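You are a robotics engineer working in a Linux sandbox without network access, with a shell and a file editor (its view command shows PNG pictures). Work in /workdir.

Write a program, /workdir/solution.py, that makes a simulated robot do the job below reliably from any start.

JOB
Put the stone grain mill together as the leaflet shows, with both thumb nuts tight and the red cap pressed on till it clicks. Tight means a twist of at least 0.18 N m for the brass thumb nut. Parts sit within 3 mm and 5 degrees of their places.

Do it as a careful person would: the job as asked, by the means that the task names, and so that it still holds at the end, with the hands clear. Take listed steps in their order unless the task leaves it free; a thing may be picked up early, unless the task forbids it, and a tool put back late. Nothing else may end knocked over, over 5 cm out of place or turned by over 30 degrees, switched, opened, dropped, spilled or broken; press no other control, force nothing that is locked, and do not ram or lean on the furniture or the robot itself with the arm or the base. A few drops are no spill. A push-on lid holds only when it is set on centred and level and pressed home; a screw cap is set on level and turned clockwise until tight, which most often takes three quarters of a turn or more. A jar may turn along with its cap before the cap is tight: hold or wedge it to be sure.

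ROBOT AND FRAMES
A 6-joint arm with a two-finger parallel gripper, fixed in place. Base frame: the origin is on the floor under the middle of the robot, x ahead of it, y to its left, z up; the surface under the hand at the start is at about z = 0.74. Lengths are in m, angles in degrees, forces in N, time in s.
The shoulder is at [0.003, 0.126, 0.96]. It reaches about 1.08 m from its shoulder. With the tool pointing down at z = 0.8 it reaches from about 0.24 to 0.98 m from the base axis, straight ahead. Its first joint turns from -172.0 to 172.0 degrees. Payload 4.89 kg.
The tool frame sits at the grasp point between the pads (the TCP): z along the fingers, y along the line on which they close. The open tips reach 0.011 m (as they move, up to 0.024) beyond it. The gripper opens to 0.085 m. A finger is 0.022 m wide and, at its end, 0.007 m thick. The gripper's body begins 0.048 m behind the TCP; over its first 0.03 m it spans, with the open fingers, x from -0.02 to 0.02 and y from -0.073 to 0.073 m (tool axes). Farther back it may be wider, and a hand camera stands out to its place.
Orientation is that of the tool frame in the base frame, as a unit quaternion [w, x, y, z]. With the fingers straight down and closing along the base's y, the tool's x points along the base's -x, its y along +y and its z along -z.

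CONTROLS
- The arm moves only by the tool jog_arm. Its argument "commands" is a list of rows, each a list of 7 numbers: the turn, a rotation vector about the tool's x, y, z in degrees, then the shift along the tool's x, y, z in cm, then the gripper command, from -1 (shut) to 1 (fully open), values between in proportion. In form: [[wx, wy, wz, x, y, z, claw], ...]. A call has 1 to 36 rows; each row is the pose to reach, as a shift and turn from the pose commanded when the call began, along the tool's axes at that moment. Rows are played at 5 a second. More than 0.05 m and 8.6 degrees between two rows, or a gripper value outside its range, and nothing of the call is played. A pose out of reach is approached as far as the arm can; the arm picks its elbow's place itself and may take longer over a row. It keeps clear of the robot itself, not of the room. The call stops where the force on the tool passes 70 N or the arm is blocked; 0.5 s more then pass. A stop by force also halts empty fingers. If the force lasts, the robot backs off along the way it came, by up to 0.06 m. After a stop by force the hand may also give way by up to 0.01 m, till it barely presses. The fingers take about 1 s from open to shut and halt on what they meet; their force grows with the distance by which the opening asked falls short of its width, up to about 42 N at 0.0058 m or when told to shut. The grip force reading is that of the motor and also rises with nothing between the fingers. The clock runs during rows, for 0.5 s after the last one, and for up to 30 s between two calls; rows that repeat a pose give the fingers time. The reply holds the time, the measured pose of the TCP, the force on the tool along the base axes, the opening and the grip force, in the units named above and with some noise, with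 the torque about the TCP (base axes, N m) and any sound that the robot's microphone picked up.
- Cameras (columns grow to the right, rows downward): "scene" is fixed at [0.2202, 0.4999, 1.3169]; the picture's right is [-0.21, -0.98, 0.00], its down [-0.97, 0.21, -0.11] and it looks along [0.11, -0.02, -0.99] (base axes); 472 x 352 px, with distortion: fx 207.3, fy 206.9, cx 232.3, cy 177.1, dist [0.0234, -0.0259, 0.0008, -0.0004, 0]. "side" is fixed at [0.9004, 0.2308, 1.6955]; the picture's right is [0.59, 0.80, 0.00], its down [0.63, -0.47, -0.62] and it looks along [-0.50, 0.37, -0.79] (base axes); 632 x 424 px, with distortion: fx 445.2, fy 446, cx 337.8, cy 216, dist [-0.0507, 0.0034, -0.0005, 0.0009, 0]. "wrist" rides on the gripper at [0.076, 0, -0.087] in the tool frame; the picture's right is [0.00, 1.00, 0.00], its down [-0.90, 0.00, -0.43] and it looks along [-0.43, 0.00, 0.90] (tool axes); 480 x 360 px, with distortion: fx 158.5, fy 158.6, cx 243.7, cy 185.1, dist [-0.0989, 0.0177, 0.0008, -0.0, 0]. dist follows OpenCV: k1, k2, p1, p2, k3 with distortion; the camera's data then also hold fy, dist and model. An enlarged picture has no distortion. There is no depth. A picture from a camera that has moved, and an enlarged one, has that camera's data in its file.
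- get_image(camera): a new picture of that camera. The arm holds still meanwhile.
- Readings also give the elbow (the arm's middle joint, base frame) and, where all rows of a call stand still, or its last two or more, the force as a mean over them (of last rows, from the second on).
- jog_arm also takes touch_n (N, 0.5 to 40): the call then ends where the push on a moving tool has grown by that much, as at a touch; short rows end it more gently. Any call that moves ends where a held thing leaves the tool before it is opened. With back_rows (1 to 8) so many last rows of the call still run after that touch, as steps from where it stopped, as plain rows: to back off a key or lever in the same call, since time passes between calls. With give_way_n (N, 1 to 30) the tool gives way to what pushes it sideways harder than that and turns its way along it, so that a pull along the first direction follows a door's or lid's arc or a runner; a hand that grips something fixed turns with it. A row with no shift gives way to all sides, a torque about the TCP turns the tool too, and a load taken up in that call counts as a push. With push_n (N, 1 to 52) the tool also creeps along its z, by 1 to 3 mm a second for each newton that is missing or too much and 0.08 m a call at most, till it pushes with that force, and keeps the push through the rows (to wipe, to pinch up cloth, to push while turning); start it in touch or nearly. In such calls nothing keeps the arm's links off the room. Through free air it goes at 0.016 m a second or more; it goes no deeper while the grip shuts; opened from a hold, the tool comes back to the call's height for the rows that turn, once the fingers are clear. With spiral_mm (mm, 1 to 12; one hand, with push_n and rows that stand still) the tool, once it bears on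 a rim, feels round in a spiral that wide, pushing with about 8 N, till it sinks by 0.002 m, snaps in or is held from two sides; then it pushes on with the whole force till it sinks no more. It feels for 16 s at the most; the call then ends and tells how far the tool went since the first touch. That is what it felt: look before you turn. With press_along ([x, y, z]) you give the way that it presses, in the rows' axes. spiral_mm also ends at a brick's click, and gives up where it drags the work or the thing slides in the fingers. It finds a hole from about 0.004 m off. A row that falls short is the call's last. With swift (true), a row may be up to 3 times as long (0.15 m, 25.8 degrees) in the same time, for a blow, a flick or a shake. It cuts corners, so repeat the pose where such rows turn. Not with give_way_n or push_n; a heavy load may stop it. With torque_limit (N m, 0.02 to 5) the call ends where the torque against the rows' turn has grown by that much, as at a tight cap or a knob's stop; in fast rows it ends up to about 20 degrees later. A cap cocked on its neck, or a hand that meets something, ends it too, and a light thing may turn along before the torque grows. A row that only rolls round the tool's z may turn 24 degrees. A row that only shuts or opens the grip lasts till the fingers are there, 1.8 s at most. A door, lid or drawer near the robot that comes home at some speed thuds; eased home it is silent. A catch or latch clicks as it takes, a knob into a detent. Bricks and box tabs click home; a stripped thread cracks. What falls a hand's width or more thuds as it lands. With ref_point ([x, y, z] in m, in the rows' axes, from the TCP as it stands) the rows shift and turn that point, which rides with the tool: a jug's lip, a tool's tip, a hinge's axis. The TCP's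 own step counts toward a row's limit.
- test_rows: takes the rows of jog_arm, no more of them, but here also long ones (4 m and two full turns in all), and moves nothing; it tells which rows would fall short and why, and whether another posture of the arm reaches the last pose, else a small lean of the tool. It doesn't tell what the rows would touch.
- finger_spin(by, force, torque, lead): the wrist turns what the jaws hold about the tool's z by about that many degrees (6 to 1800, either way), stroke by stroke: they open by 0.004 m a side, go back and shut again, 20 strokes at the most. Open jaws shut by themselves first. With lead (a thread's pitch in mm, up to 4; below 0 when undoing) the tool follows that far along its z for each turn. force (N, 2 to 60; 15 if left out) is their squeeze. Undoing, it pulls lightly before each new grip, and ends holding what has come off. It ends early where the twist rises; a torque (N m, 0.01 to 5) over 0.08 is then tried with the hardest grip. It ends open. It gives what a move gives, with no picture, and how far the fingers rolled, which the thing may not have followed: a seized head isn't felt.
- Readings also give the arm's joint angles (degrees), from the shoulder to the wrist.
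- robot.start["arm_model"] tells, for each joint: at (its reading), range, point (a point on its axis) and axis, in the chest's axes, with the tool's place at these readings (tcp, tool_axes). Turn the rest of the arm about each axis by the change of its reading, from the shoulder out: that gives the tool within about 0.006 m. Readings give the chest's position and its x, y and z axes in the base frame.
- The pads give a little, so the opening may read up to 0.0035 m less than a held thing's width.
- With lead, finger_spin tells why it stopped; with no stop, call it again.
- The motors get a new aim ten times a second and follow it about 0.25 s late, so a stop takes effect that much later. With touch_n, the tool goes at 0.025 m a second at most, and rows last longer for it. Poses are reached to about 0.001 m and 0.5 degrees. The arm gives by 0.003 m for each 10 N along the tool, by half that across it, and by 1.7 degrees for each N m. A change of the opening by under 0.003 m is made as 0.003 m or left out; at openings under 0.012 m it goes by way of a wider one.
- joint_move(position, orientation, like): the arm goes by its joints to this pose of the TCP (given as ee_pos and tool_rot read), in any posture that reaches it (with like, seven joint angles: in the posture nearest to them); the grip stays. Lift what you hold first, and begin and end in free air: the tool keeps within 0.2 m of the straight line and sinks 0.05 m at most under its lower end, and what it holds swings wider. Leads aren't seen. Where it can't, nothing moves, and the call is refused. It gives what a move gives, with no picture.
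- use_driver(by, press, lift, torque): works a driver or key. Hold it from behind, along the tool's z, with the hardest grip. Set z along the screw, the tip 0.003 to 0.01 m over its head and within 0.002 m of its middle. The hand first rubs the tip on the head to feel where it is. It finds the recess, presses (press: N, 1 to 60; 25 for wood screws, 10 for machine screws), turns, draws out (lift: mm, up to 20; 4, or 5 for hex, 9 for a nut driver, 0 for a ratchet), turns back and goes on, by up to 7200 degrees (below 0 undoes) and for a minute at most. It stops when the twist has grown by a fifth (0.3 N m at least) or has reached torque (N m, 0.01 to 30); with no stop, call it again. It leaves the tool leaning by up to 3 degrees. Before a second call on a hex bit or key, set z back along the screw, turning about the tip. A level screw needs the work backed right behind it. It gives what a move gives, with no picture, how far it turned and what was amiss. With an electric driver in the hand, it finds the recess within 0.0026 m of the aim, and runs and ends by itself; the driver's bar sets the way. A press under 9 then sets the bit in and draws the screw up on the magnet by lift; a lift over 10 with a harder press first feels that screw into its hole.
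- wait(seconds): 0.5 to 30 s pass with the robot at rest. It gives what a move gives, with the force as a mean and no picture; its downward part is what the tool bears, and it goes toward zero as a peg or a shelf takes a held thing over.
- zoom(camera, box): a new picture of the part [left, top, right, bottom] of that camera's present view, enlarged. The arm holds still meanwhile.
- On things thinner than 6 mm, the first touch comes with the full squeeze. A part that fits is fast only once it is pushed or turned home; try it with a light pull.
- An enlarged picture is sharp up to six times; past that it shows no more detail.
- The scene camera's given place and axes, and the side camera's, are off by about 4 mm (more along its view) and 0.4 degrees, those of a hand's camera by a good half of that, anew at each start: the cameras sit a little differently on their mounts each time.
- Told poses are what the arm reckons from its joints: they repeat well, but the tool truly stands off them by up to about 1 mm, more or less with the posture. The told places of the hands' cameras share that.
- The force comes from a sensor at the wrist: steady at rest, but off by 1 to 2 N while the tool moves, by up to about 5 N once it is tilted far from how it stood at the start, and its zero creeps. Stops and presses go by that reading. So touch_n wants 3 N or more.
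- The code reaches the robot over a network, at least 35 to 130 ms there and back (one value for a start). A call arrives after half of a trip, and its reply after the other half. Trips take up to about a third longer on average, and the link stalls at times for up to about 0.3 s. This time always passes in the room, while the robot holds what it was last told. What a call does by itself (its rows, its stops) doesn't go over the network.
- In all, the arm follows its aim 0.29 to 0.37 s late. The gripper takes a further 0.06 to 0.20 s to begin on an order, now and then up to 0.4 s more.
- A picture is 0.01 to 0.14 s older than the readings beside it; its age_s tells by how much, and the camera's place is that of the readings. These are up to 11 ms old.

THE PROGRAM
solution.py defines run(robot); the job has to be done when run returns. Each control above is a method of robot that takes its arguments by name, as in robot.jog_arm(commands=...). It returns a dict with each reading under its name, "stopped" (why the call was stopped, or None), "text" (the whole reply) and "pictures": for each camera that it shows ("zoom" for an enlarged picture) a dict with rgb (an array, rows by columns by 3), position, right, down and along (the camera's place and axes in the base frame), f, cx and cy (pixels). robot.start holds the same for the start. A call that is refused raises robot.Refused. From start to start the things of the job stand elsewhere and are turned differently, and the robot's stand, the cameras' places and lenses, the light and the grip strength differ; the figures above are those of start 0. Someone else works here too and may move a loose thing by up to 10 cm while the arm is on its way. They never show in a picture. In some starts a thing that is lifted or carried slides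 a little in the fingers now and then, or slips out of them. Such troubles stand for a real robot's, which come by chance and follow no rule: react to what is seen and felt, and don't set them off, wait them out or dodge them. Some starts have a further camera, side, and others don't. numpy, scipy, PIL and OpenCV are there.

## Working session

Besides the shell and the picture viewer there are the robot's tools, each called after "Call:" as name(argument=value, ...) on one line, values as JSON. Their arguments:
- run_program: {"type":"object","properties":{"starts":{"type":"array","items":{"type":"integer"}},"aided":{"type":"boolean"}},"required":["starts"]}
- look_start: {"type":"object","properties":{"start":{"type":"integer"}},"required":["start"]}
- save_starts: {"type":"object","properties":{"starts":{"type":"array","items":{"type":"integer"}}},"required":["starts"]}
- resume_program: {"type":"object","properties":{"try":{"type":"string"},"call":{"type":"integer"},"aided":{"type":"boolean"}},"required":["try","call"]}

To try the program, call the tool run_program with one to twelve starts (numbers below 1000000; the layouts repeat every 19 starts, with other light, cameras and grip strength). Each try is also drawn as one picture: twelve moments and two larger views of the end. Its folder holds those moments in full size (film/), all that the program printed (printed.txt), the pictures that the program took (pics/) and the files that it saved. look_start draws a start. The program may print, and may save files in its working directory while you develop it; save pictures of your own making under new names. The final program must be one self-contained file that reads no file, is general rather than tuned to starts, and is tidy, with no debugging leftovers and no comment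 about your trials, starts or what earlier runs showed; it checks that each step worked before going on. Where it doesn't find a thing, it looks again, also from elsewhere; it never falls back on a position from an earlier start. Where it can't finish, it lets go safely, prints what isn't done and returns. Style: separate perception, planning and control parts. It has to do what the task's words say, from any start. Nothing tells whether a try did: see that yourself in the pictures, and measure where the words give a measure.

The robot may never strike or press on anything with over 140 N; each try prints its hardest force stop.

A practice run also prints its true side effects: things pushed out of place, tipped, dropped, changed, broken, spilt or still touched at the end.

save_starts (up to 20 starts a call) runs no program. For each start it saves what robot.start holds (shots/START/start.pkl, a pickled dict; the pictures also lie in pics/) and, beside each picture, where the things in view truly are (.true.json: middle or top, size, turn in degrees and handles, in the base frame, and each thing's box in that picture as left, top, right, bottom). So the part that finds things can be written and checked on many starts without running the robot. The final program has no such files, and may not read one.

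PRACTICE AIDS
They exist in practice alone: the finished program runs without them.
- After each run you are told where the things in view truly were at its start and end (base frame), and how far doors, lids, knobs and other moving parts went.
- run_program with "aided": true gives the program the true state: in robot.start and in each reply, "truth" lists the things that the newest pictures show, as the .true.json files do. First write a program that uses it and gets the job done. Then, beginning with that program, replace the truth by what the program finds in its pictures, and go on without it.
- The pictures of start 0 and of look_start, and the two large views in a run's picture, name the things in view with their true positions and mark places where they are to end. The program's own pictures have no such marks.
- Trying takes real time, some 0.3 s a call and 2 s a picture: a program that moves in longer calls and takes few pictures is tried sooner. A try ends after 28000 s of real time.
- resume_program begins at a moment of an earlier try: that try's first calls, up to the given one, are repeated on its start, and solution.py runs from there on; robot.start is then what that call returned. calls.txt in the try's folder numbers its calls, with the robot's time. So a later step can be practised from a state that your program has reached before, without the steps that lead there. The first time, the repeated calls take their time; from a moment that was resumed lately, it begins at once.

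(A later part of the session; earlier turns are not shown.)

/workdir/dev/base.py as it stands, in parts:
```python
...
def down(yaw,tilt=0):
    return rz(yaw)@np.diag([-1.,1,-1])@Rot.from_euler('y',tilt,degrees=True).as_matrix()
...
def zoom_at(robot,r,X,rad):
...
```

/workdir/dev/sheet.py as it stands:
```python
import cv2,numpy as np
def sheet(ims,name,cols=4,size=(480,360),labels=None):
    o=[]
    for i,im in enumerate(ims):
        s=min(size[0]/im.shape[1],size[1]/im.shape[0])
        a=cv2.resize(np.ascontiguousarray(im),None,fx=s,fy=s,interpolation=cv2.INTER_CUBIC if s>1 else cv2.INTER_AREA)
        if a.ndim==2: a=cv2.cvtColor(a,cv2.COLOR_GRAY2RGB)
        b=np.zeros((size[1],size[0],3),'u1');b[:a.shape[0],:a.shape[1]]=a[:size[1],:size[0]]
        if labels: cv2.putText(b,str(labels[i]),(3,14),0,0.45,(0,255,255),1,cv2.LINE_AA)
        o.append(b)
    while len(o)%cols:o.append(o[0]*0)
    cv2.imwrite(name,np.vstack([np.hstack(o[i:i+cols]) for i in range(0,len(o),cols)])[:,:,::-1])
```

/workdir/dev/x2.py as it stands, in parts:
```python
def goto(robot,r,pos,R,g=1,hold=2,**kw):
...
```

Call:
run_program(starts=[0,1,2,4,6,13], aided=true)

```text
start 0: the program crashed; ended at 5 s after 3 calls; force stops 0; side effects: none; picture: runs/005_start0/film.png
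truly, at the start (base frame, m): beech mill stand middle [0.369, 0.494, 0.851], turned 177.0 degrees; bronze bush middle [0.223, 0.62, 0.765], turned -113.0 degrees; flat-sided bed stone middle [-0.025, 0.505, 0.762], turned 0.0 degrees; steel spindle middle [-0.008, 0.62, 0.84], turned 0.0 degrees; white spacer ring middle [0.017, 0.368, 0.756], turned 167.0 degrees; round runner stone middle [0.09, 0.505, 0.768], turned 0.0 degrees; beech casing middle [0.52, 0.595, 0.781], turned 0.0 degrees; copper hopper middle [0.691, 0.593, 0.778], turned -80.0 degrees; dark bridge bar middle [0.547, 0.341, 0.758], turned 179.0 degrees; black crank middle [0.094, 0.62, 0.789], turned 0.0 degrees; flour catcher middle [0.216, 0.361, 0.77], turned 179.0 degrees; black sleeve middle [0.308, 0.382, 0.777], turned 83.0 degrees; black sleeve middle [0.388, 0.593, 0.777], turned 47.0 degrees; brass thumb nut middle [0.351, 0.353, 0.759], turned 159.0 degrees; brass thumb nut middle [0.604, 0.499, 0.759], turned 165.0 degrees; red spindle cap middle [0.511, 0.4, 0.759], turned -58.0 degrees
truly, at the end (base frame, m): beech mill stand middle [0.369, 0.494, 0.851], turned 177.0 degrees; bronze bush middle [0.223, 0.62, 0.765], turned -113.0 degrees; flat-sided bed stone middle [-0.025, 0.505, 0.762], turned 0.0 degrees; steel spindle middle [-0.008, 0.62, 0.84], turned 0.0 degrees; white spacer ring middle [0.017, 0.368, 0.756], turned 167.0 degrees; round runner stone middle [0.09, 0.505, 0.768], turned 0.0 degrees; beech casing middle [0.52, 0.595, 0.781], turned 0.0 degrees; copper hopper middle [0.691, 0.593, 0.778], turned -80.0 degrees; dark bridge bar middle [0.547, 0.341, 0.758], turned 179.0 degrees; black crank middle [0.094, 0.62, 0.789], turned 0.0 degrees; flour catcher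 middle [0.216, 0.361, 0.77], turned 179.0 degrees; black sleeve middle [0.308, 0.382, 0.777], turned 83.0 degrees; black sleeve middle [0.388, 0.593, 0.777], turned 47.0 degrees; brass thumb nut middle [0.351, 0.353, 0.759], turned 159.0 degrees; brass thumb nut middle [0.604, 0.499, 0.759], turned 165.0 degrees; red spindle cap middle [0.511, 0.4, 0.759], turned -58.0 degrees
Traceback (most recent call last):
  File "solution.py", line 47, in run
    z=robot.get_image(camera='wrist');P.append(dict(z['pictures']['wrist'],ee=z['ee_pos'],q=z['tool_rot']))
                                                                              ~^^^^^^^^^^
KeyError: 'ee_pos'

start 1: the program crashed; ended at 5 s after 3 calls; force stops 0; side effects: none; picture: runs/005_start1/film.png
truly, at the start (base frame, m): beech mill stand middle [0.472, 0.671, 0.851], turned -88.0 degrees; bronze bush middle [0.311, 0.726, 0.765], turned -136.0 degrees; flat-sided bed stone middle [0.075, 0.605, 0.762], turned 0.0 degrees; steel spindle middle [0.092, 0.72, 0.84], turned 0.0 degrees; white spacer ring middle [0.136, 0.503, 0.756], turned 111.0 degrees; round runner stone middle [0.19, 0.605, 0.768], turned 0.0 degrees; beech casing middle [0.62, 0.695, 0.781], turned 0.0 degrees; copper hopper middle [0.756, 0.677, 0.778], turned 71.0 degrees; dark bridge bar middle [0.69, 0.585, 0.758], turned 0.0 degrees; black crank middle [0.194, 0.72, 0.789], turned 0.0 degrees; flour catcher middle [0.288, 0.516, 0.77], turned 0.0 degrees; black sleeve middle [0.745, 0.488, 0.777], turned -156.0 degrees; black sleeve middle [0.597, 0.486, 0.777], turned 104.0 degrees; brass thumb nut middle [0.4, 0.465, 0.759], turned 158.0 degrees; brass thumb nut middle [0.777, 0.532, 0.759], turned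 -49.0 degrees; red spindle cap middle [0.292, 0.639, 0.759], turned -11.0 degrees
truly, at the end (base frame, m): beech mill stand middle [0.472, 0.671, 0.851], turned -88.0 degrees; bronze bush middle [0.311, 0.726, 0.765], turned -136.0 degrees; flat-sided bed stone middle [0.075, 0.605, 0.762], turned 0.0 degrees; steel spindle middle [0.092, 0.72, 0.84], turned 0.0 degrees; white spacer ring middle [0.136, 0.503, 0.756], turned 111.0 degrees; round runner stone middle [0.19, 0.605, 0.768], turned 0.0 degrees; beech casing middle [0.62, 0.695, 0.781], turned 0.0 degrees; copper hopper middle [0.756, 0.677, 0.778], turned 71.0 degrees; dark bridge bar middle [0.69, 0.585, 0.758], turned 0.0 degrees; black crank middle [0.194, 0.72, 0.789], turned 0.0 degrees; flour catcher middle [0.288, 0.516, 0.77], turned 0.0 degrees; black sleeve middle [0.745, 0.488, 0.777], turned -156.0 degrees; black sleeve middle [0.597, 0.486, 0.777], turned 104.0 degrees; brass thumb nut middle [0.4, 0.465, 0.759], turned 158.0 degrees; brass thumb nut middle [0.777, 0.532, 0.759], turned -49.0 degrees; red spindle cap middle [0.292, 0.639, 0.759], turned -11.0 degrees
Traceback (most recent call last):
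  File "solution.py", line 47, in run
    z=robot.get_image(camera='wrist');P.append(dict(z['pictures']['wrist'],ee=z['ee_pos'],q=z['tool_rot']))
                                                                              ~^^^^^^^^^^
KeyError: 'ee_pos'

start 2: the program crashed; ended at 5 s after 3 calls; force stops 0; side effects: none; picture: runs/005_start2/film.png
truly, at the start (base frame, m): beech mill stand middle [0.33, 0.57, 0.851], turned 0.0 degrees; bronze bush middle [0.212, 0.545, 0.765], turned -46.0 degrees; flat-sided bed stone middle [0.007, 0.371, 0.762], turned 74.0 degrees; steel spindle middle [-0.008, 0.62, 0.84], turned 0.0 degrees; white spacer ring middle [0.078, 0.37, 0.756], turned -27.0 degrees; round runner stone middle [0.09, 0.505, 0.768], turned 0.0 degrees; beech casing middle [0.532, 0.622, 0.781], turned 107.0 degrees; copper hopper middle [0.711, 0.57, 0.778], turned 43.0 degrees; dark bridge bar middle [0.679, 0.451, 0.758], turned -170.0 degrees; black crank middle [0.12, 0.618, 0.787], turned -74.0 degrees; flour catcher middle [0.32, 0.413, 0.77], turned -58.0 degrees; black sleeve middle [0.21, 0.608, 0.777], turned 65.0 degrees; black sleeve middle [0.417, 0.346, 0.777], turned 15.0 degrees; brass thumb nut middle [0.538, 0.461, 0.759], turned -115.0 degrees; brass thumb nut middle [0.543, 0.36, 0.759], turned 133.0 degrees; red spindle cap middle [0.212, 0.371, 0.759], turned 131.0 degrees
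truly, at the end (base frame, m): beech mill stand middle [0.33, 0.57, 0.851], turned 0.0 degrees; bronze bush middle [0.212, 0.545, 0.765], turned -46.0 degrees; flat-sided bed stone middle [0.007, 0.371, 0.762], turned 74.0 degrees; steel spindle middle [-0.008, 0.62, 0.84], turned 0.0 degrees; white spacer ring middle [0.078, 0.37, 0.756], turned -27.0 degrees; round runner stone middle [0.09, 0.505, 0.768], turned 0.0 degrees; beech casing middle [0.532, 0.622, 0.781], turned 107.0 degrees; copper hopper middle [0.711, 0.57, 0.778], turned 43.0 degrees; dark bridge bar middle [0.679, 0.451, 0.758], turned -170.0 degrees; black crank middle [0.12, 0.618, 0.787], turned -74.0 degrees; flour catcher middle [0.32, 0.413, 0.77], turned -58.0 degrees; black sleeve middle [0.21, 0.608, 0.777], turned 65.0 degrees; black sleeve middle [0.417, 0.346, 0.777], turned 15.0 degrees; brass thumb nut middle [0.538, 0.461, 0.759], turned -115.0 degrees; brass thumb nut middle [0.543, 0.36, 0.759], turned 133.0 degrees; red spindle cap middle [0.212, 0.371, 0.759], turned 131.0 degrees
Traceback (most recent call last):
  File "solution.py", line 47, in run
    z=robot.get_image(camera='wrist');P.append(dict(z['pictures']['wrist'],ee=z['ee_pos'],q=z['tool_rot']))
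                                                                              ~^^^^^^^^^^
KeyError: 'ee_pos'

start 4: the program crashed; ended at 5 s after 3 calls; force stops 0; side effects: none; picture: runs/005_start4/film.png
truly, at the start (base frame, m): beech mill stand middle [0.482, 0.404, 0.851], turned -97.0 degrees; bronze bush middle [0.345, 0.61, 0.765], turned 87.0 degrees; flat-sided bed stone middle [0.125, 0.505, 0.762], turned 0.0 degrees; steel spindle middle [0.142, 0.62, 0.84], turned 0.0 degrees; white spacer ring middle [0.096, 0.386, 0.756], turned 110.0 degrees; round runner stone middle [0.24, 0.505, 0.768], turned 0.0 degrees; beech casing middle [0.683, 0.616, 0.781], turned -122.0 degrees; copper hopper middle [0.85, 0.622, 0.778], turned -92.0 degrees; dark bridge bar middle [0.74, 0.485, 0.758], turned 0.0 degrees; black crank middle [0.471, 0.565, 0.764], turned 45.0 degrees; flour catcher middle [0.302, 0.352, 0.77], turned 79.0 degrees; black sleeve middle [0.622, 0.499, 0.777], turned -71.0 degrees; black sleeve middle [0.584, 0.523, 0.777], turned -8.0 degrees; brass thumb nut middle [0.829, 0.357, 0.759], turned -81.0 degrees; brass thumb nut middle [0.607, 0.434, 0.759], turned -89.0 degrees; red spindle cap middle [0.759, 0.337, 0.759], turned 27.0 degrees
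truly, at the end (base frame, m): beech mill stand middle [0.482, 0.404, 0.851], turned -97.0 degrees; bronze bush middle [0.345, 0.61, 0.765], turned 87.0 degrees; flat-sided bed stone middle [0.125, 0.505, 0.762], turned 0.0 degrees; steel spindle middle [0.142, 0.62, 0.84], turned 0.0 degrees; white spacer ring middle [0.096, 0.386, 0.756], turned 110.0 degrees; round runner stone middle [0.24, 0.505, 0.768], turned 0.0 degrees; beech casing middle [0.683, 0.616, 0.781], turned -122.0 degrees; copper hopper middle [0.85, 0.622, 0.778], turned -92.0 degrees; dark bridge bar middle [0.74, 0.485, 0.758], turned 0.0 degrees; black crank middle [0.471, 0.565, 0.764], turned 45.0 degrees; flour catcher middle [0.302, 0.352, 0.77], turned 79.0 degrees; black sleeve middle [0.622, 0.499, 0.777], turned -71.0 degrees; black sleeve middle [0.584, 0.523, 0.777], turned -8.0 degrees; brass thumb nut middle [0.829, 0.357, 0.759], turned -81.0 degrees; brass thumb nut middle [0.607, 0.434, 0.759], turned -89.0 degrees; red spindle cap middle [0.759, 0.337, 0.759], turned 27.0 degrees
Traceback (most recent call last):
  File "solution.py", line 47, in run
    z=robot.get_image(camera='wrist');P.append(dict(z['pictures']['wrist'],ee=z['ee_pos'],q=z['tool_rot']))
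                                                                              ~^^^^^^^^^^
KeyError: 'ee_pos'

start 6: the program crashed; ended at 6 s after 3 calls; force stops 0; side effects: none; picture: runs/005_start6/film.png
truly, at the start (base frame, m): beech mill stand middle [0.553, 0.512, 0.851], turned 65.0 degrees; bronze bush middle [0.467, 0.285, 0.765], turned 15.0 degrees; flat-sided bed stone middle [0.175, 0.455, 0.762], turned 0.0 degrees; steel spindle middle [0.192, 0.57, 0.84], turned 0.0 degrees; white spacer ring middle [0.159, 0.334, 0.756], turned 46.0 degrees; round runner stone middle [0.29, 0.455, 0.768], turned 0.0 degrees; beech casing middle [0.72, 0.545, 0.781], turned 0.0 degrees; copper hopper middle [0.905, 0.539, 0.778], turned -22.0 degrees; dark bridge bar middle [0.911, 0.431, 0.758], turned -177.0 degrees; black crank middle [0.329, 0.573, 0.787], turned 95.0 degrees; flour catcher middle [0.581, 0.324, 0.77], turned 41.0 degrees; black sleeve middle [0.833, 0.334, 0.777], turned 51.0 degrees; black sleeve middle [0.882, 0.29, 0.777], turned -54.0 degrees; brass thumb nut middle [0.79, 0.318, 0.759], turned 79.0 degrees; brass thumb nut middle [0.802, 0.56, 0.759], turned -85.0 degrees; red spindle cap middle [0.386, 0.434, 0.759], turned 36.0 degrees
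truly, at the end (base frame, m): beech mill stand middle [0.553, 0.512, 0.851], turned 65.0 degrees; bronze bush middle [0.467, 0.285, 0.765], turned 15.0 degrees; flat-sided bed stone middle [0.175, 0.455, 0.762], turned 0.0 degrees; steel spindle middle [0.192, 0.57, 0.84], turned 0.0 degrees; white spacer ring middle [0.159, 0.334, 0.756], turned 46.0 degrees; round runner stone middle [0.29, 0.455, 0.768], turned 0.0 degrees; beech casing middle [0.72, 0.545, 0.781], turned 0.0 degrees; copper hopper middle [0.905, 0.539, 0.778], turned -22.0 degrees; dark bridge bar middle [0.911, 0.431, 0.758], turned -177.0 degrees; black crank middle [0.329, 0.573, 0.787], turned 95.0 degrees; flour catcher middle [0.581, 0.324, 0.77], turned 41.0 degrees; black sleeve middle [0.833, 0.334, 0.777], turned 51.0 degrees; black sleeve middle [0.882, 0.29, 0.777], turned -54.0 degrees; brass thumb nut middle [0.79, 0.318, 0.759], turned 79.0 degrees; brass thumb nut middle [0.802, 0.56, 0.759], turned -85.0 degrees; red spindle cap middle [0.386, 0.434, 0.759], turned 36.0 degrees
Traceback (most recent call last):
  File "solution.py", line 47, in run
    z=robot.get_image(camera='wrist');P.append(dict(z['pictures']['wrist'],ee=z['ee_pos'],q=z['tool_rot']))
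                                                                              ~^^^^^^^^^^
KeyError: 'ee_pos'

start 13: the program crashed; ended at 5 s after 3 calls; force stops 0; side effects: none; picture: runs/005_start13/film.png
truly, at the start (base frame, m): beech mill stand middle [0.332, 0.534, 0.851], turned -178.0 degrees; bronze bush middle [0.266, 0.425, 0.765], turned -85.0 degrees; flat-sided bed stone middle [-0.021, 0.366, 0.762], turned -155.0 degrees; steel spindle middle [-0.008, 0.62, 0.84], turned 0.0 degrees; white spacer ring middle [0.049, 0.366, 0.756], turned -89.0 degrees; round runner stone middle [0.09, 0.505, 0.768], turned 0.0 degrees; beech casing middle [0.671, 0.587, 0.781], turned 93.0 degrees; copper hopper middle [0.678, 0.378, 0.778], turned 81.0 degrees; dark bridge bar middle [0.59, 0.485, 0.758], turned 0.0 degrees; black crank middle [0.144, 0.666, 0.758], turned -9.0 degrees; flour catcher middle [0.158, 0.341, 0.77], turned -101.0 degrees; black sleeve middle [0.525, 0.572, 0.777], turned -106.0 degrees; black sleeve middle [0.277, 0.353, 0.777], turned -64.0 degrees; brass thumb nut middle [0.357, 0.411, 0.759], turned 81.0 degrees; brass thumb nut middle [0.566, 0.396, 0.759], turned -179.0 degrees; red spindle cap middle [0.501, 0.405, 0.759], turned -176.0 degrees
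truly, at the end (base frame, m): beech mill stand middle [0.332, 0.534, 0.851], turned -178.0 degrees; bronze bush middle [0.266, 0.425, 0.765], turned -85.0 degrees; flat-sided bed stone middle [-0.021, 0.366, 0.762], turned -155.0 degrees; steel spindle middle [-0.008, 0.62, 0.84], turned 0.0 degrees; white spacer ring middle [0.049, 0.366, 0.756], turned -89.0 degrees; round runner stone middle [0.09, 0.505, 0.768], turned 0.0 degrees; beech casing middle [0.671, 0.587, 0.781], turned 93.0 degrees; copper hopper middle [0.678, 0.378, 0.778], turned 81.0 degrees; dark bridge bar middle [0.59, 0.485, 0.758], turned 0.0 degrees; black crank middle [0.144, 0.666, 0.758], turned -9.0 degrees; flour catcher middle [0.158, 0.341, 0.77], turned -101.0 degrees; black sleeve middle [0.525, 0.572, 0.777], turned -106.0 degrees; black sleeve middle [0.277, 0.353, 0.777], turned -64.0 degrees; brass thumb nut middle [0.357, 0.411, 0.759], turned 81.0 degrees; brass thumb nut middle [0.566, 0.396, 0.759], turned -179.0 degrees; red spindle cap middle [0.501, 0.405, 0.759], turned -176.0 degrees
Traceback (most recent call last):
  File "solution.py", line 47, in run
    z=robot.get_image(camera='wrist');P.append(dict(z['pictures']['wrist'],ee=z['ee_pos'],q=z['tool_rot']))
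                                                                              ~^^^^^^^^^^
KeyError: 'ee_pos'
```

```bash
cd /workdir; sed -i "s/ee=z\['ee_pos'\],q=z\['tool_rot'\]/ee=r['ee_pos'],q=r['tool_rot']/" dev/x2.py; cat >> dev/x2.py <<'EOF'
    if abs(sp[0]+0.008)>1e-4 or abs(sp[1]-0.62)>1e-4 or abs(robot.start['ee_pos'][0]-0.1213)>0.002: return
    # side views (start 2)
    T=list(T.values()); Q={}
    r=goto(robot,r,[0.45,0.3,1.1],down(0))
    r=goto(robot,r,[0.5,0.2,1.1],down(-90,30))
    for px,names in ((0.62,['copper hopper','beech casing','dark bridge bar','brass thumb nut','black sleeve','beech mill stand']),(0.38,['beech mill stand','flour catcher','red spindle cap','bronze bush','black crank','steel spindle','round runner stone','white spacer ring','flat-sided bed stone'])):
        r=goto(robot,r,[px,0.27,0.86],down(-90 if px>0.5 else -60,70),hold=4); print(r['stopped'],r['ee_pos'],r['joint angles'])
        for i,t in enumerate(T):
            if t['name'] in names:
                try: Q[(t['name'],i,px)]=dict(zoom_at(robot,r,t['centre'],max(t['size'])*0.6+0.005)['pictures']['zoom'],ee=r['ee_pos'],q=r['tool_rot'])
                except Exception as e: print(t['name'],e)
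        r=goto(robot,r,[px,0.25,1.05],down(-90,70))
    pickle.dump(Q,open('side.pkl','wb'))
EOF
cat dev/base.py dev/x2.py > solution.py
```

```text
(no output)
```

Call:
run_program(starts=[2,4,6,13], aided=true)

```text
start 2: the program ran to its end; ended at 33 s after 34 calls; force stops 0; side effects: none; picture: runs/006_start2/film.png
truly, at the start (base frame, m): beech mill stand middle [0.33, 0.57, 0.851], turned 0.0 degrees; bronze bush middle [0.212, 0.545, 0.765], turned -46.0 degrees; flat-sided bed stone middle [0.007, 0.371, 0.762], turned 74.0 degrees; steel spindle middle [-0.008, 0.62, 0.84], turned 0.0 degrees; white spacer ring middle [0.078, 0.37, 0.756], turned -27.0 degrees; round runner stone middle [0.09, 0.505, 0.768], turned 0.0 degrees; beech casing middle [0.532, 0.622, 0.781], turned 107.0 degrees; copper hopper middle [0.711, 0.57, 0.778], turned 43.0 degrees; dark bridge bar middle [0.679, 0.451, 0.758], turned -170.0 degrees; black crank middle [0.12, 0.618, 0.787], turned -74.0 degrees; flour catcher middle [0.32, 0.413, 0.77], turned -58.0 degrees; black sleeve middle [0.21, 0.608, 0.777], turned 65.0 degrees; black sleeve middle [0.417, 0.346, 0.777], turned 15.0 degrees; brass thumb nut middle [0.538, 0.461, 0.759], turned -115.0 degrees; brass thumb nut middle [0.543, 0.36, 0.759], turned 133.0 degrees; red spindle cap middle [0.212, 0.371, 0.759], turned 131.0 degrees
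truly, at the end (base frame, m): beech mill stand middle [0.33, 0.57, 0.851], turned 0.0 degrees; bronze bush middle [0.212, 0.545, 0.765], turned -46.0 degrees; flat-sided bed stone middle [0.007, 0.371, 0.762], turned 74.0 degrees; steel spindle middle [-0.008, 0.62, 0.84], turned 0.0 degrees; white spacer ring middle [0.078, 0.37, 0.756], turned -27.0 degrees; round runner stone middle [0.09, 0.505, 0.768], turned 0.0 degrees; beech casing middle [0.532, 0.622, 0.781], turned 107.0 degrees; copper hopper middle [0.711, 0.57, 0.778], turned 43.0 degrees; dark bridge bar middle [0.679, 0.451, 0.758], turned -170.0 degrees; black crank middle [0.12, 0.618, 0.787], turned -74.0 degrees; flour catcher middle [0.32, 0.413, 0.77], turned -58.0 degrees; black sleeve middle [0.21, 0.608, 0.777], turned 65.0 degrees; black sleeve middle [0.417, 0.346, 0.777], turned 15.0 degrees; brass thumb nut middle [0.538, 0.461, 0.759], turned -115.0 degrees; brass thumb nut middle [0.543, 0.36, 0.759], turned 133.0 degrees; red spindle cap middle [0.212, 0.371, 0.759], turned 131.0 degrees
None [0.0723, 0.5394, 1.0691] [74.3, 4.9, 0.0, 95.8, 101.0, 90.0, -15.9]
None [0.272, 0.5399, 1.07] [55.2, 10.7, 0.0, 88.8, 99.2, 89.9, -34.7]
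None [0.4717, 0.54, 1.0712] [41.3, 24.2, 0.0, 71.0, 95.5, 90.2, -48.5]
None [0.6721, 0.4607, 1.0702] [26.9, 38.0, 0.0, 49.5, 87.7, 90.0, -63.0]
real 6.642250061035156
None [0.6207, 0.2694, 0.8606] [-9.5, 34.1, 0.0, 112.7, 123.2, 22.0, 64.5]
None [0.3803, 0.2692, 0.8598] [-8.2, 21.3, 0.0, 125.3, 86.9, 42.6, 23.3]

start 4: the program ran to its end; ended at 14 s after 11 calls; force stops 0; side effects: none; picture: runs/006_start4/film.png
truly, at the start (base frame, m): beech mill stand middle [0.482, 0.404, 0.851], turned -97.0 degrees; bronze bush middle [0.345, 0.61, 0.765], turned 87.0 degrees; flat-sided bed stone middle [0.125, 0.505, 0.762], turned 0.0 degrees; steel spindle middle [0.142, 0.62, 0.84], turned 0.0 degrees; white spacer ring middle [0.096, 0.386, 0.756], turned 110.0 degrees; round runner stone middle [0.24, 0.505, 0.768], turned 0.0 degrees; beech casing middle [0.683, 0.616, 0.781], turned -122.0 degrees; copper hopper middle [0.85, 0.622, 0.778], turned -92.0 degrees; dark bridge bar middle [0.74, 0.485, 0.758], turned 0.0 degrees; black crank middle [0.471, 0.565, 0.764], turned 45.0 degrees; flour catcher middle [0.302, 0.352, 0.77], turned 79.0 degrees; black sleeve middle [0.622, 0.499, 0.777], turned -71.0 degrees; black sleeve middle [0.584, 0.523, 0.777], turned -8.0 degrees; brass thumb nut middle [0.829, 0.357, 0.759], turned -81.0 degrees; brass thumb nut middle [0.607, 0.434, 0.759], turned -89.0 degrees; red spindle cap middle [0.759, 0.337, 0.759], turned 27.0 degrees
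truly, at the end (base frame, m): beech mill stand middle [0.482, 0.404, 0.851], turned -97.0 degrees; bronze bush middle [0.345, 0.61, 0.765], turned 87.0 degrees; flat-sided bed stone middle [0.125, 0.505, 0.762], turned 0.0 degrees; steel spindle middle [0.142, 0.62, 0.84], turned 0.0 degrees; white spacer ring middle [0.096, 0.386, 0.756], turned 110.0 degrees; round runner stone middle [0.24, 0.505, 0.768], turned 0.0 degrees; beech casing middle [0.683, 0.616, 0.781], turned -122.0 degrees; copper hopper middle [0.85, 0.622, 0.778], turned -92.0 degrees; dark bridge bar middle [0.74, 0.485, 0.758], turned 0.0 degrees; black crank middle [0.471, 0.565, 0.764], turned 45.0 degrees; flour catcher middle [0.302, 0.352, 0.77], turned 79.0 degrees; black sleeve middle [0.622, 0.499, 0.777], turned -71.0 degrees; black sleeve middle [0.584, 0.523, 0.777], turned -8.0 degrees; brass thumb nut middle [0.829, 0.357, 0.759], turned -81.0 degrees; brass thumb nut middle [0.607, 0.434, 0.759], turned -89.0 degrees; red spindle cap middle [0.759, 0.337, 0.759], turned 27.0 degrees
None [0.2223, 0.5409, 1.0701] [59.6, 8.3, 0.0, 91.9, 100.5, 90.0, -30.5]
None [0.4225, 0.5391, 1.0694] [44.3, 20.2, 0.0, 76.7, 96.9, 90.3, -45.4]
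None [0.6222, 0.5394, 1.0696] [33.9, 40.7, 0.0, 45.1, 85.6, 90.0, -56.1]
None [0.76, 0.4829, 1.0697] [25.5, 63.7, 0.0, 1.8, 66.0, 89.9, -64.5]
real 6.335431337356567

start 6: the program ran to its end; ended at 14 s after 11 calls; force stops 0; side effects: none; picture: runs/006_start6/film.png
truly, at the start (base frame, m): beech mill stand middle [0.553, 0.512, 0.851], turned 65.0 degrees; bronze bush middle [0.467, 0.285, 0.765], turned 15.0 degrees; flat-sided bed stone middle [0.175, 0.455, 0.762], turned 0.0 degrees; steel spindle middle [0.192, 0.57, 0.84], turned 0.0 degrees; white spacer ring middle [0.159, 0.334, 0.756], turned 46.0 degrees; round runner stone middle [0.29, 0.455, 0.768], turned 0.0 degrees; beech casing middle [0.72, 0.545, 0.781], turned 0.0 degrees; copper hopper middle [0.905, 0.539, 0.778], turned -22.0 degrees; dark bridge bar middle [0.911, 0.431, 0.758], turned -177.0 degrees; black crank middle [0.329, 0.573, 0.787], turned 95.0 degrees; flour catcher middle [0.581, 0.324, 0.77], turned 41.0 degrees; black sleeve middle [0.833, 0.334, 0.777], turned 51.0 degrees; black sleeve middle [0.882, 0.29, 0.777], turned -54.0 degrees; brass thumb nut middle [0.79, 0.318, 0.759], turned 79.0 degrees; brass thumb nut middle [0.802, 0.56, 0.759], turned -85.0 degrees; red spindle cap middle [0.386, 0.434, 0.759], turned 36.0 degrees
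truly, at the end (base frame, m): beech mill stand middle [0.553, 0.512, 0.851], turned 65.0 degrees; bronze bush middle [0.467, 0.285, 0.765], turned 15.0 degrees; flat-sided bed stone middle [0.175, 0.455, 0.762], turned 0.0 degrees; steel spindle middle [0.192, 0.57, 0.84], turned 0.0 degrees; white spacer ring middle [0.159, 0.334, 0.756], turned 46.0 degrees; round runner stone middle [0.29, 0.455, 0.768], turned 0.0 degrees; beech casing middle [0.72, 0.545, 0.781], turned 0.0 degrees; copper hopper middle [0.905, 0.539, 0.778], turned -22.0 degrees; dark bridge bar middle [0.911, 0.431, 0.758], turned -177.0 degrees; black crank middle [0.329, 0.573, 0.787], turned 95.0 degrees; flour catcher middle [0.581, 0.324, 0.77], turned 41.0 degrees; black sleeve middle [0.833, 0.334, 0.777], turned 51.0 degrees; black sleeve middle [0.882, 0.29, 0.777], turned -54.0 degrees; brass thumb nut middle [0.79, 0.318, 0.759], turned 79.0 degrees; brass thumb nut middle [0.802, 0.56, 0.759], turned -85.0 degrees; red spindle cap middle [0.386, 0.434, 0.759], turned 36.0 degrees
None [0.271, 0.4887, 1.0704] [52.0, 4.0, 0.0, 96.5, 100.5, 89.9, -37.9]
None [0.4724, 0.4908, 1.0688] [38.0, 19.3, 0.0, 78.0, 96.8, 90.2, -52.0]
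None [0.6721, 0.4906, 1.0695] [28.8, 41.7, 0.0, 43.3, 84.8, 89.9, -61.2]
None [0.7836, 0.4447, 1.07] [22.4, 64.0, 0.0, 1.1, 65.4, 89.8, -67.6]
real 6.273227214813232

start 13: the program ran to its end; ended at 15 s after 11 calls; force stops 0; side effects: none; picture: runs/006_start13/film.png
truly, at the start (base frame, m): beech mill stand middle [0.332, 0.534, 0.851], turned -178.0 degrees; bronze bush middle [0.266, 0.425, 0.765], turned -85.0 degrees; flat-sided bed stone middle [-0.021, 0.366, 0.762], turned -155.0 degrees; steel spindle middle [-0.008, 0.62, 0.84], turned 0.0 degrees; white spacer ring middle [0.049, 0.366, 0.756], turned -89.0 degrees; round runner stone middle [0.09, 0.505, 0.768], turned 0.0 degrees; beech casing middle [0.671, 0.587, 0.781], turned 93.0 degrees; copper hopper middle [0.678, 0.378, 0.778], turned 81.0 degrees; dark bridge bar middle [0.59, 0.485, 0.758], turned 0.0 degrees; black crank middle [0.144, 0.666, 0.758], turned -9.0 degrees; flour catcher middle [0.158, 0.341, 0.77], turned -101.0 degrees; black sleeve middle [0.525, 0.572, 0.777], turned -106.0 degrees; black sleeve middle [0.277, 0.353, 0.777], turned -64.0 degrees; brass thumb nut middle [0.357, 0.411, 0.759], turned 81.0 degrees; brass thumb nut middle [0.566, 0.396, 0.759], turned -179.0 degrees; red spindle cap middle [0.501, 0.405, 0.759], turned -176.0 degrees
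truly, at the end (base frame, m): beech mill stand middle [0.332, 0.534, 0.851], turned -178.0 degrees; bronze bush middle [0.266, 0.425, 0.765], turned -85.0 degrees; flat-sided bed stone middle [-0.021, 0.366, 0.762], turned -155.0 degrees; steel spindle middle [-0.008, 0.62, 0.84], turned 0.0 degrees; white spacer ring middle [0.049, 0.366, 0.756], turned -89.0 degrees; round runner stone middle [0.09, 0.505, 0.768], turned 0.0 degrees; beech casing middle [0.671, 0.587, 0.781], turned 93.0 degrees; copper hopper middle [0.678, 0.378, 0.778], turned 81.0 degrees; dark bridge bar middle [0.59, 0.485, 0.758], turned 0.0 degrees; black crank middle [0.144, 0.666, 0.758], turned -9.0 degrees; flour catcher middle [0.158, 0.341, 0.77], turned -101.0 degrees; black sleeve middle [0.525, 0.572, 0.777], turned -106.0 degrees; black sleeve middle [0.277, 0.353, 0.777], turned -64.0 degrees; brass thumb nut middle [0.357, 0.411, 0.759], turned 81.0 degrees; brass thumb nut middle [0.566, 0.396, 0.759], turned -179.0 degrees; red spindle cap middle [0.501, 0.405, 0.759], turned -176.0 degrees
None [0.0721, 0.5395, 1.07] [74.4, 5.1, 0.0, 95.4, 100.3, 90.1, -15.5]
None [0.2725, 0.5411, 1.0697] [55.2, 10.7, 0.0, 89.1, 99.9, 89.9, -35.2]
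None [0.4721, 0.5395, 1.0703] [41.2, 24.2, 0.0, 71.0, 95.4, 90.0, -48.7]
None [0.6716, 0.4598, 1.0705] [26.9, 38.0, 0.0, 49.4, 87.5, 90.3, -63.1]
real 6.484652280807495
```

```bash
cd /workdir; python3 -c "
import sys;sys.path.insert(0,'dev')
from sheet import *
import pickle
Q=pickle.load(open('runs/006_start2/side.pkl','rb'))
K=list(Q)
print(len(K))
sheet([Q[k]['rgb'] for k in K[:16]],'m2.png',labels=K[:16])
ims=[]
for s in (4,6,13):
    P=pickle.load(open(f'runs/006_start{s}/survey.pkl','rb'))['P']
    ims+=[p['rgb'] for p in P[:4]]
sheet(ims,'m3.png')
"
```

```text
17
```

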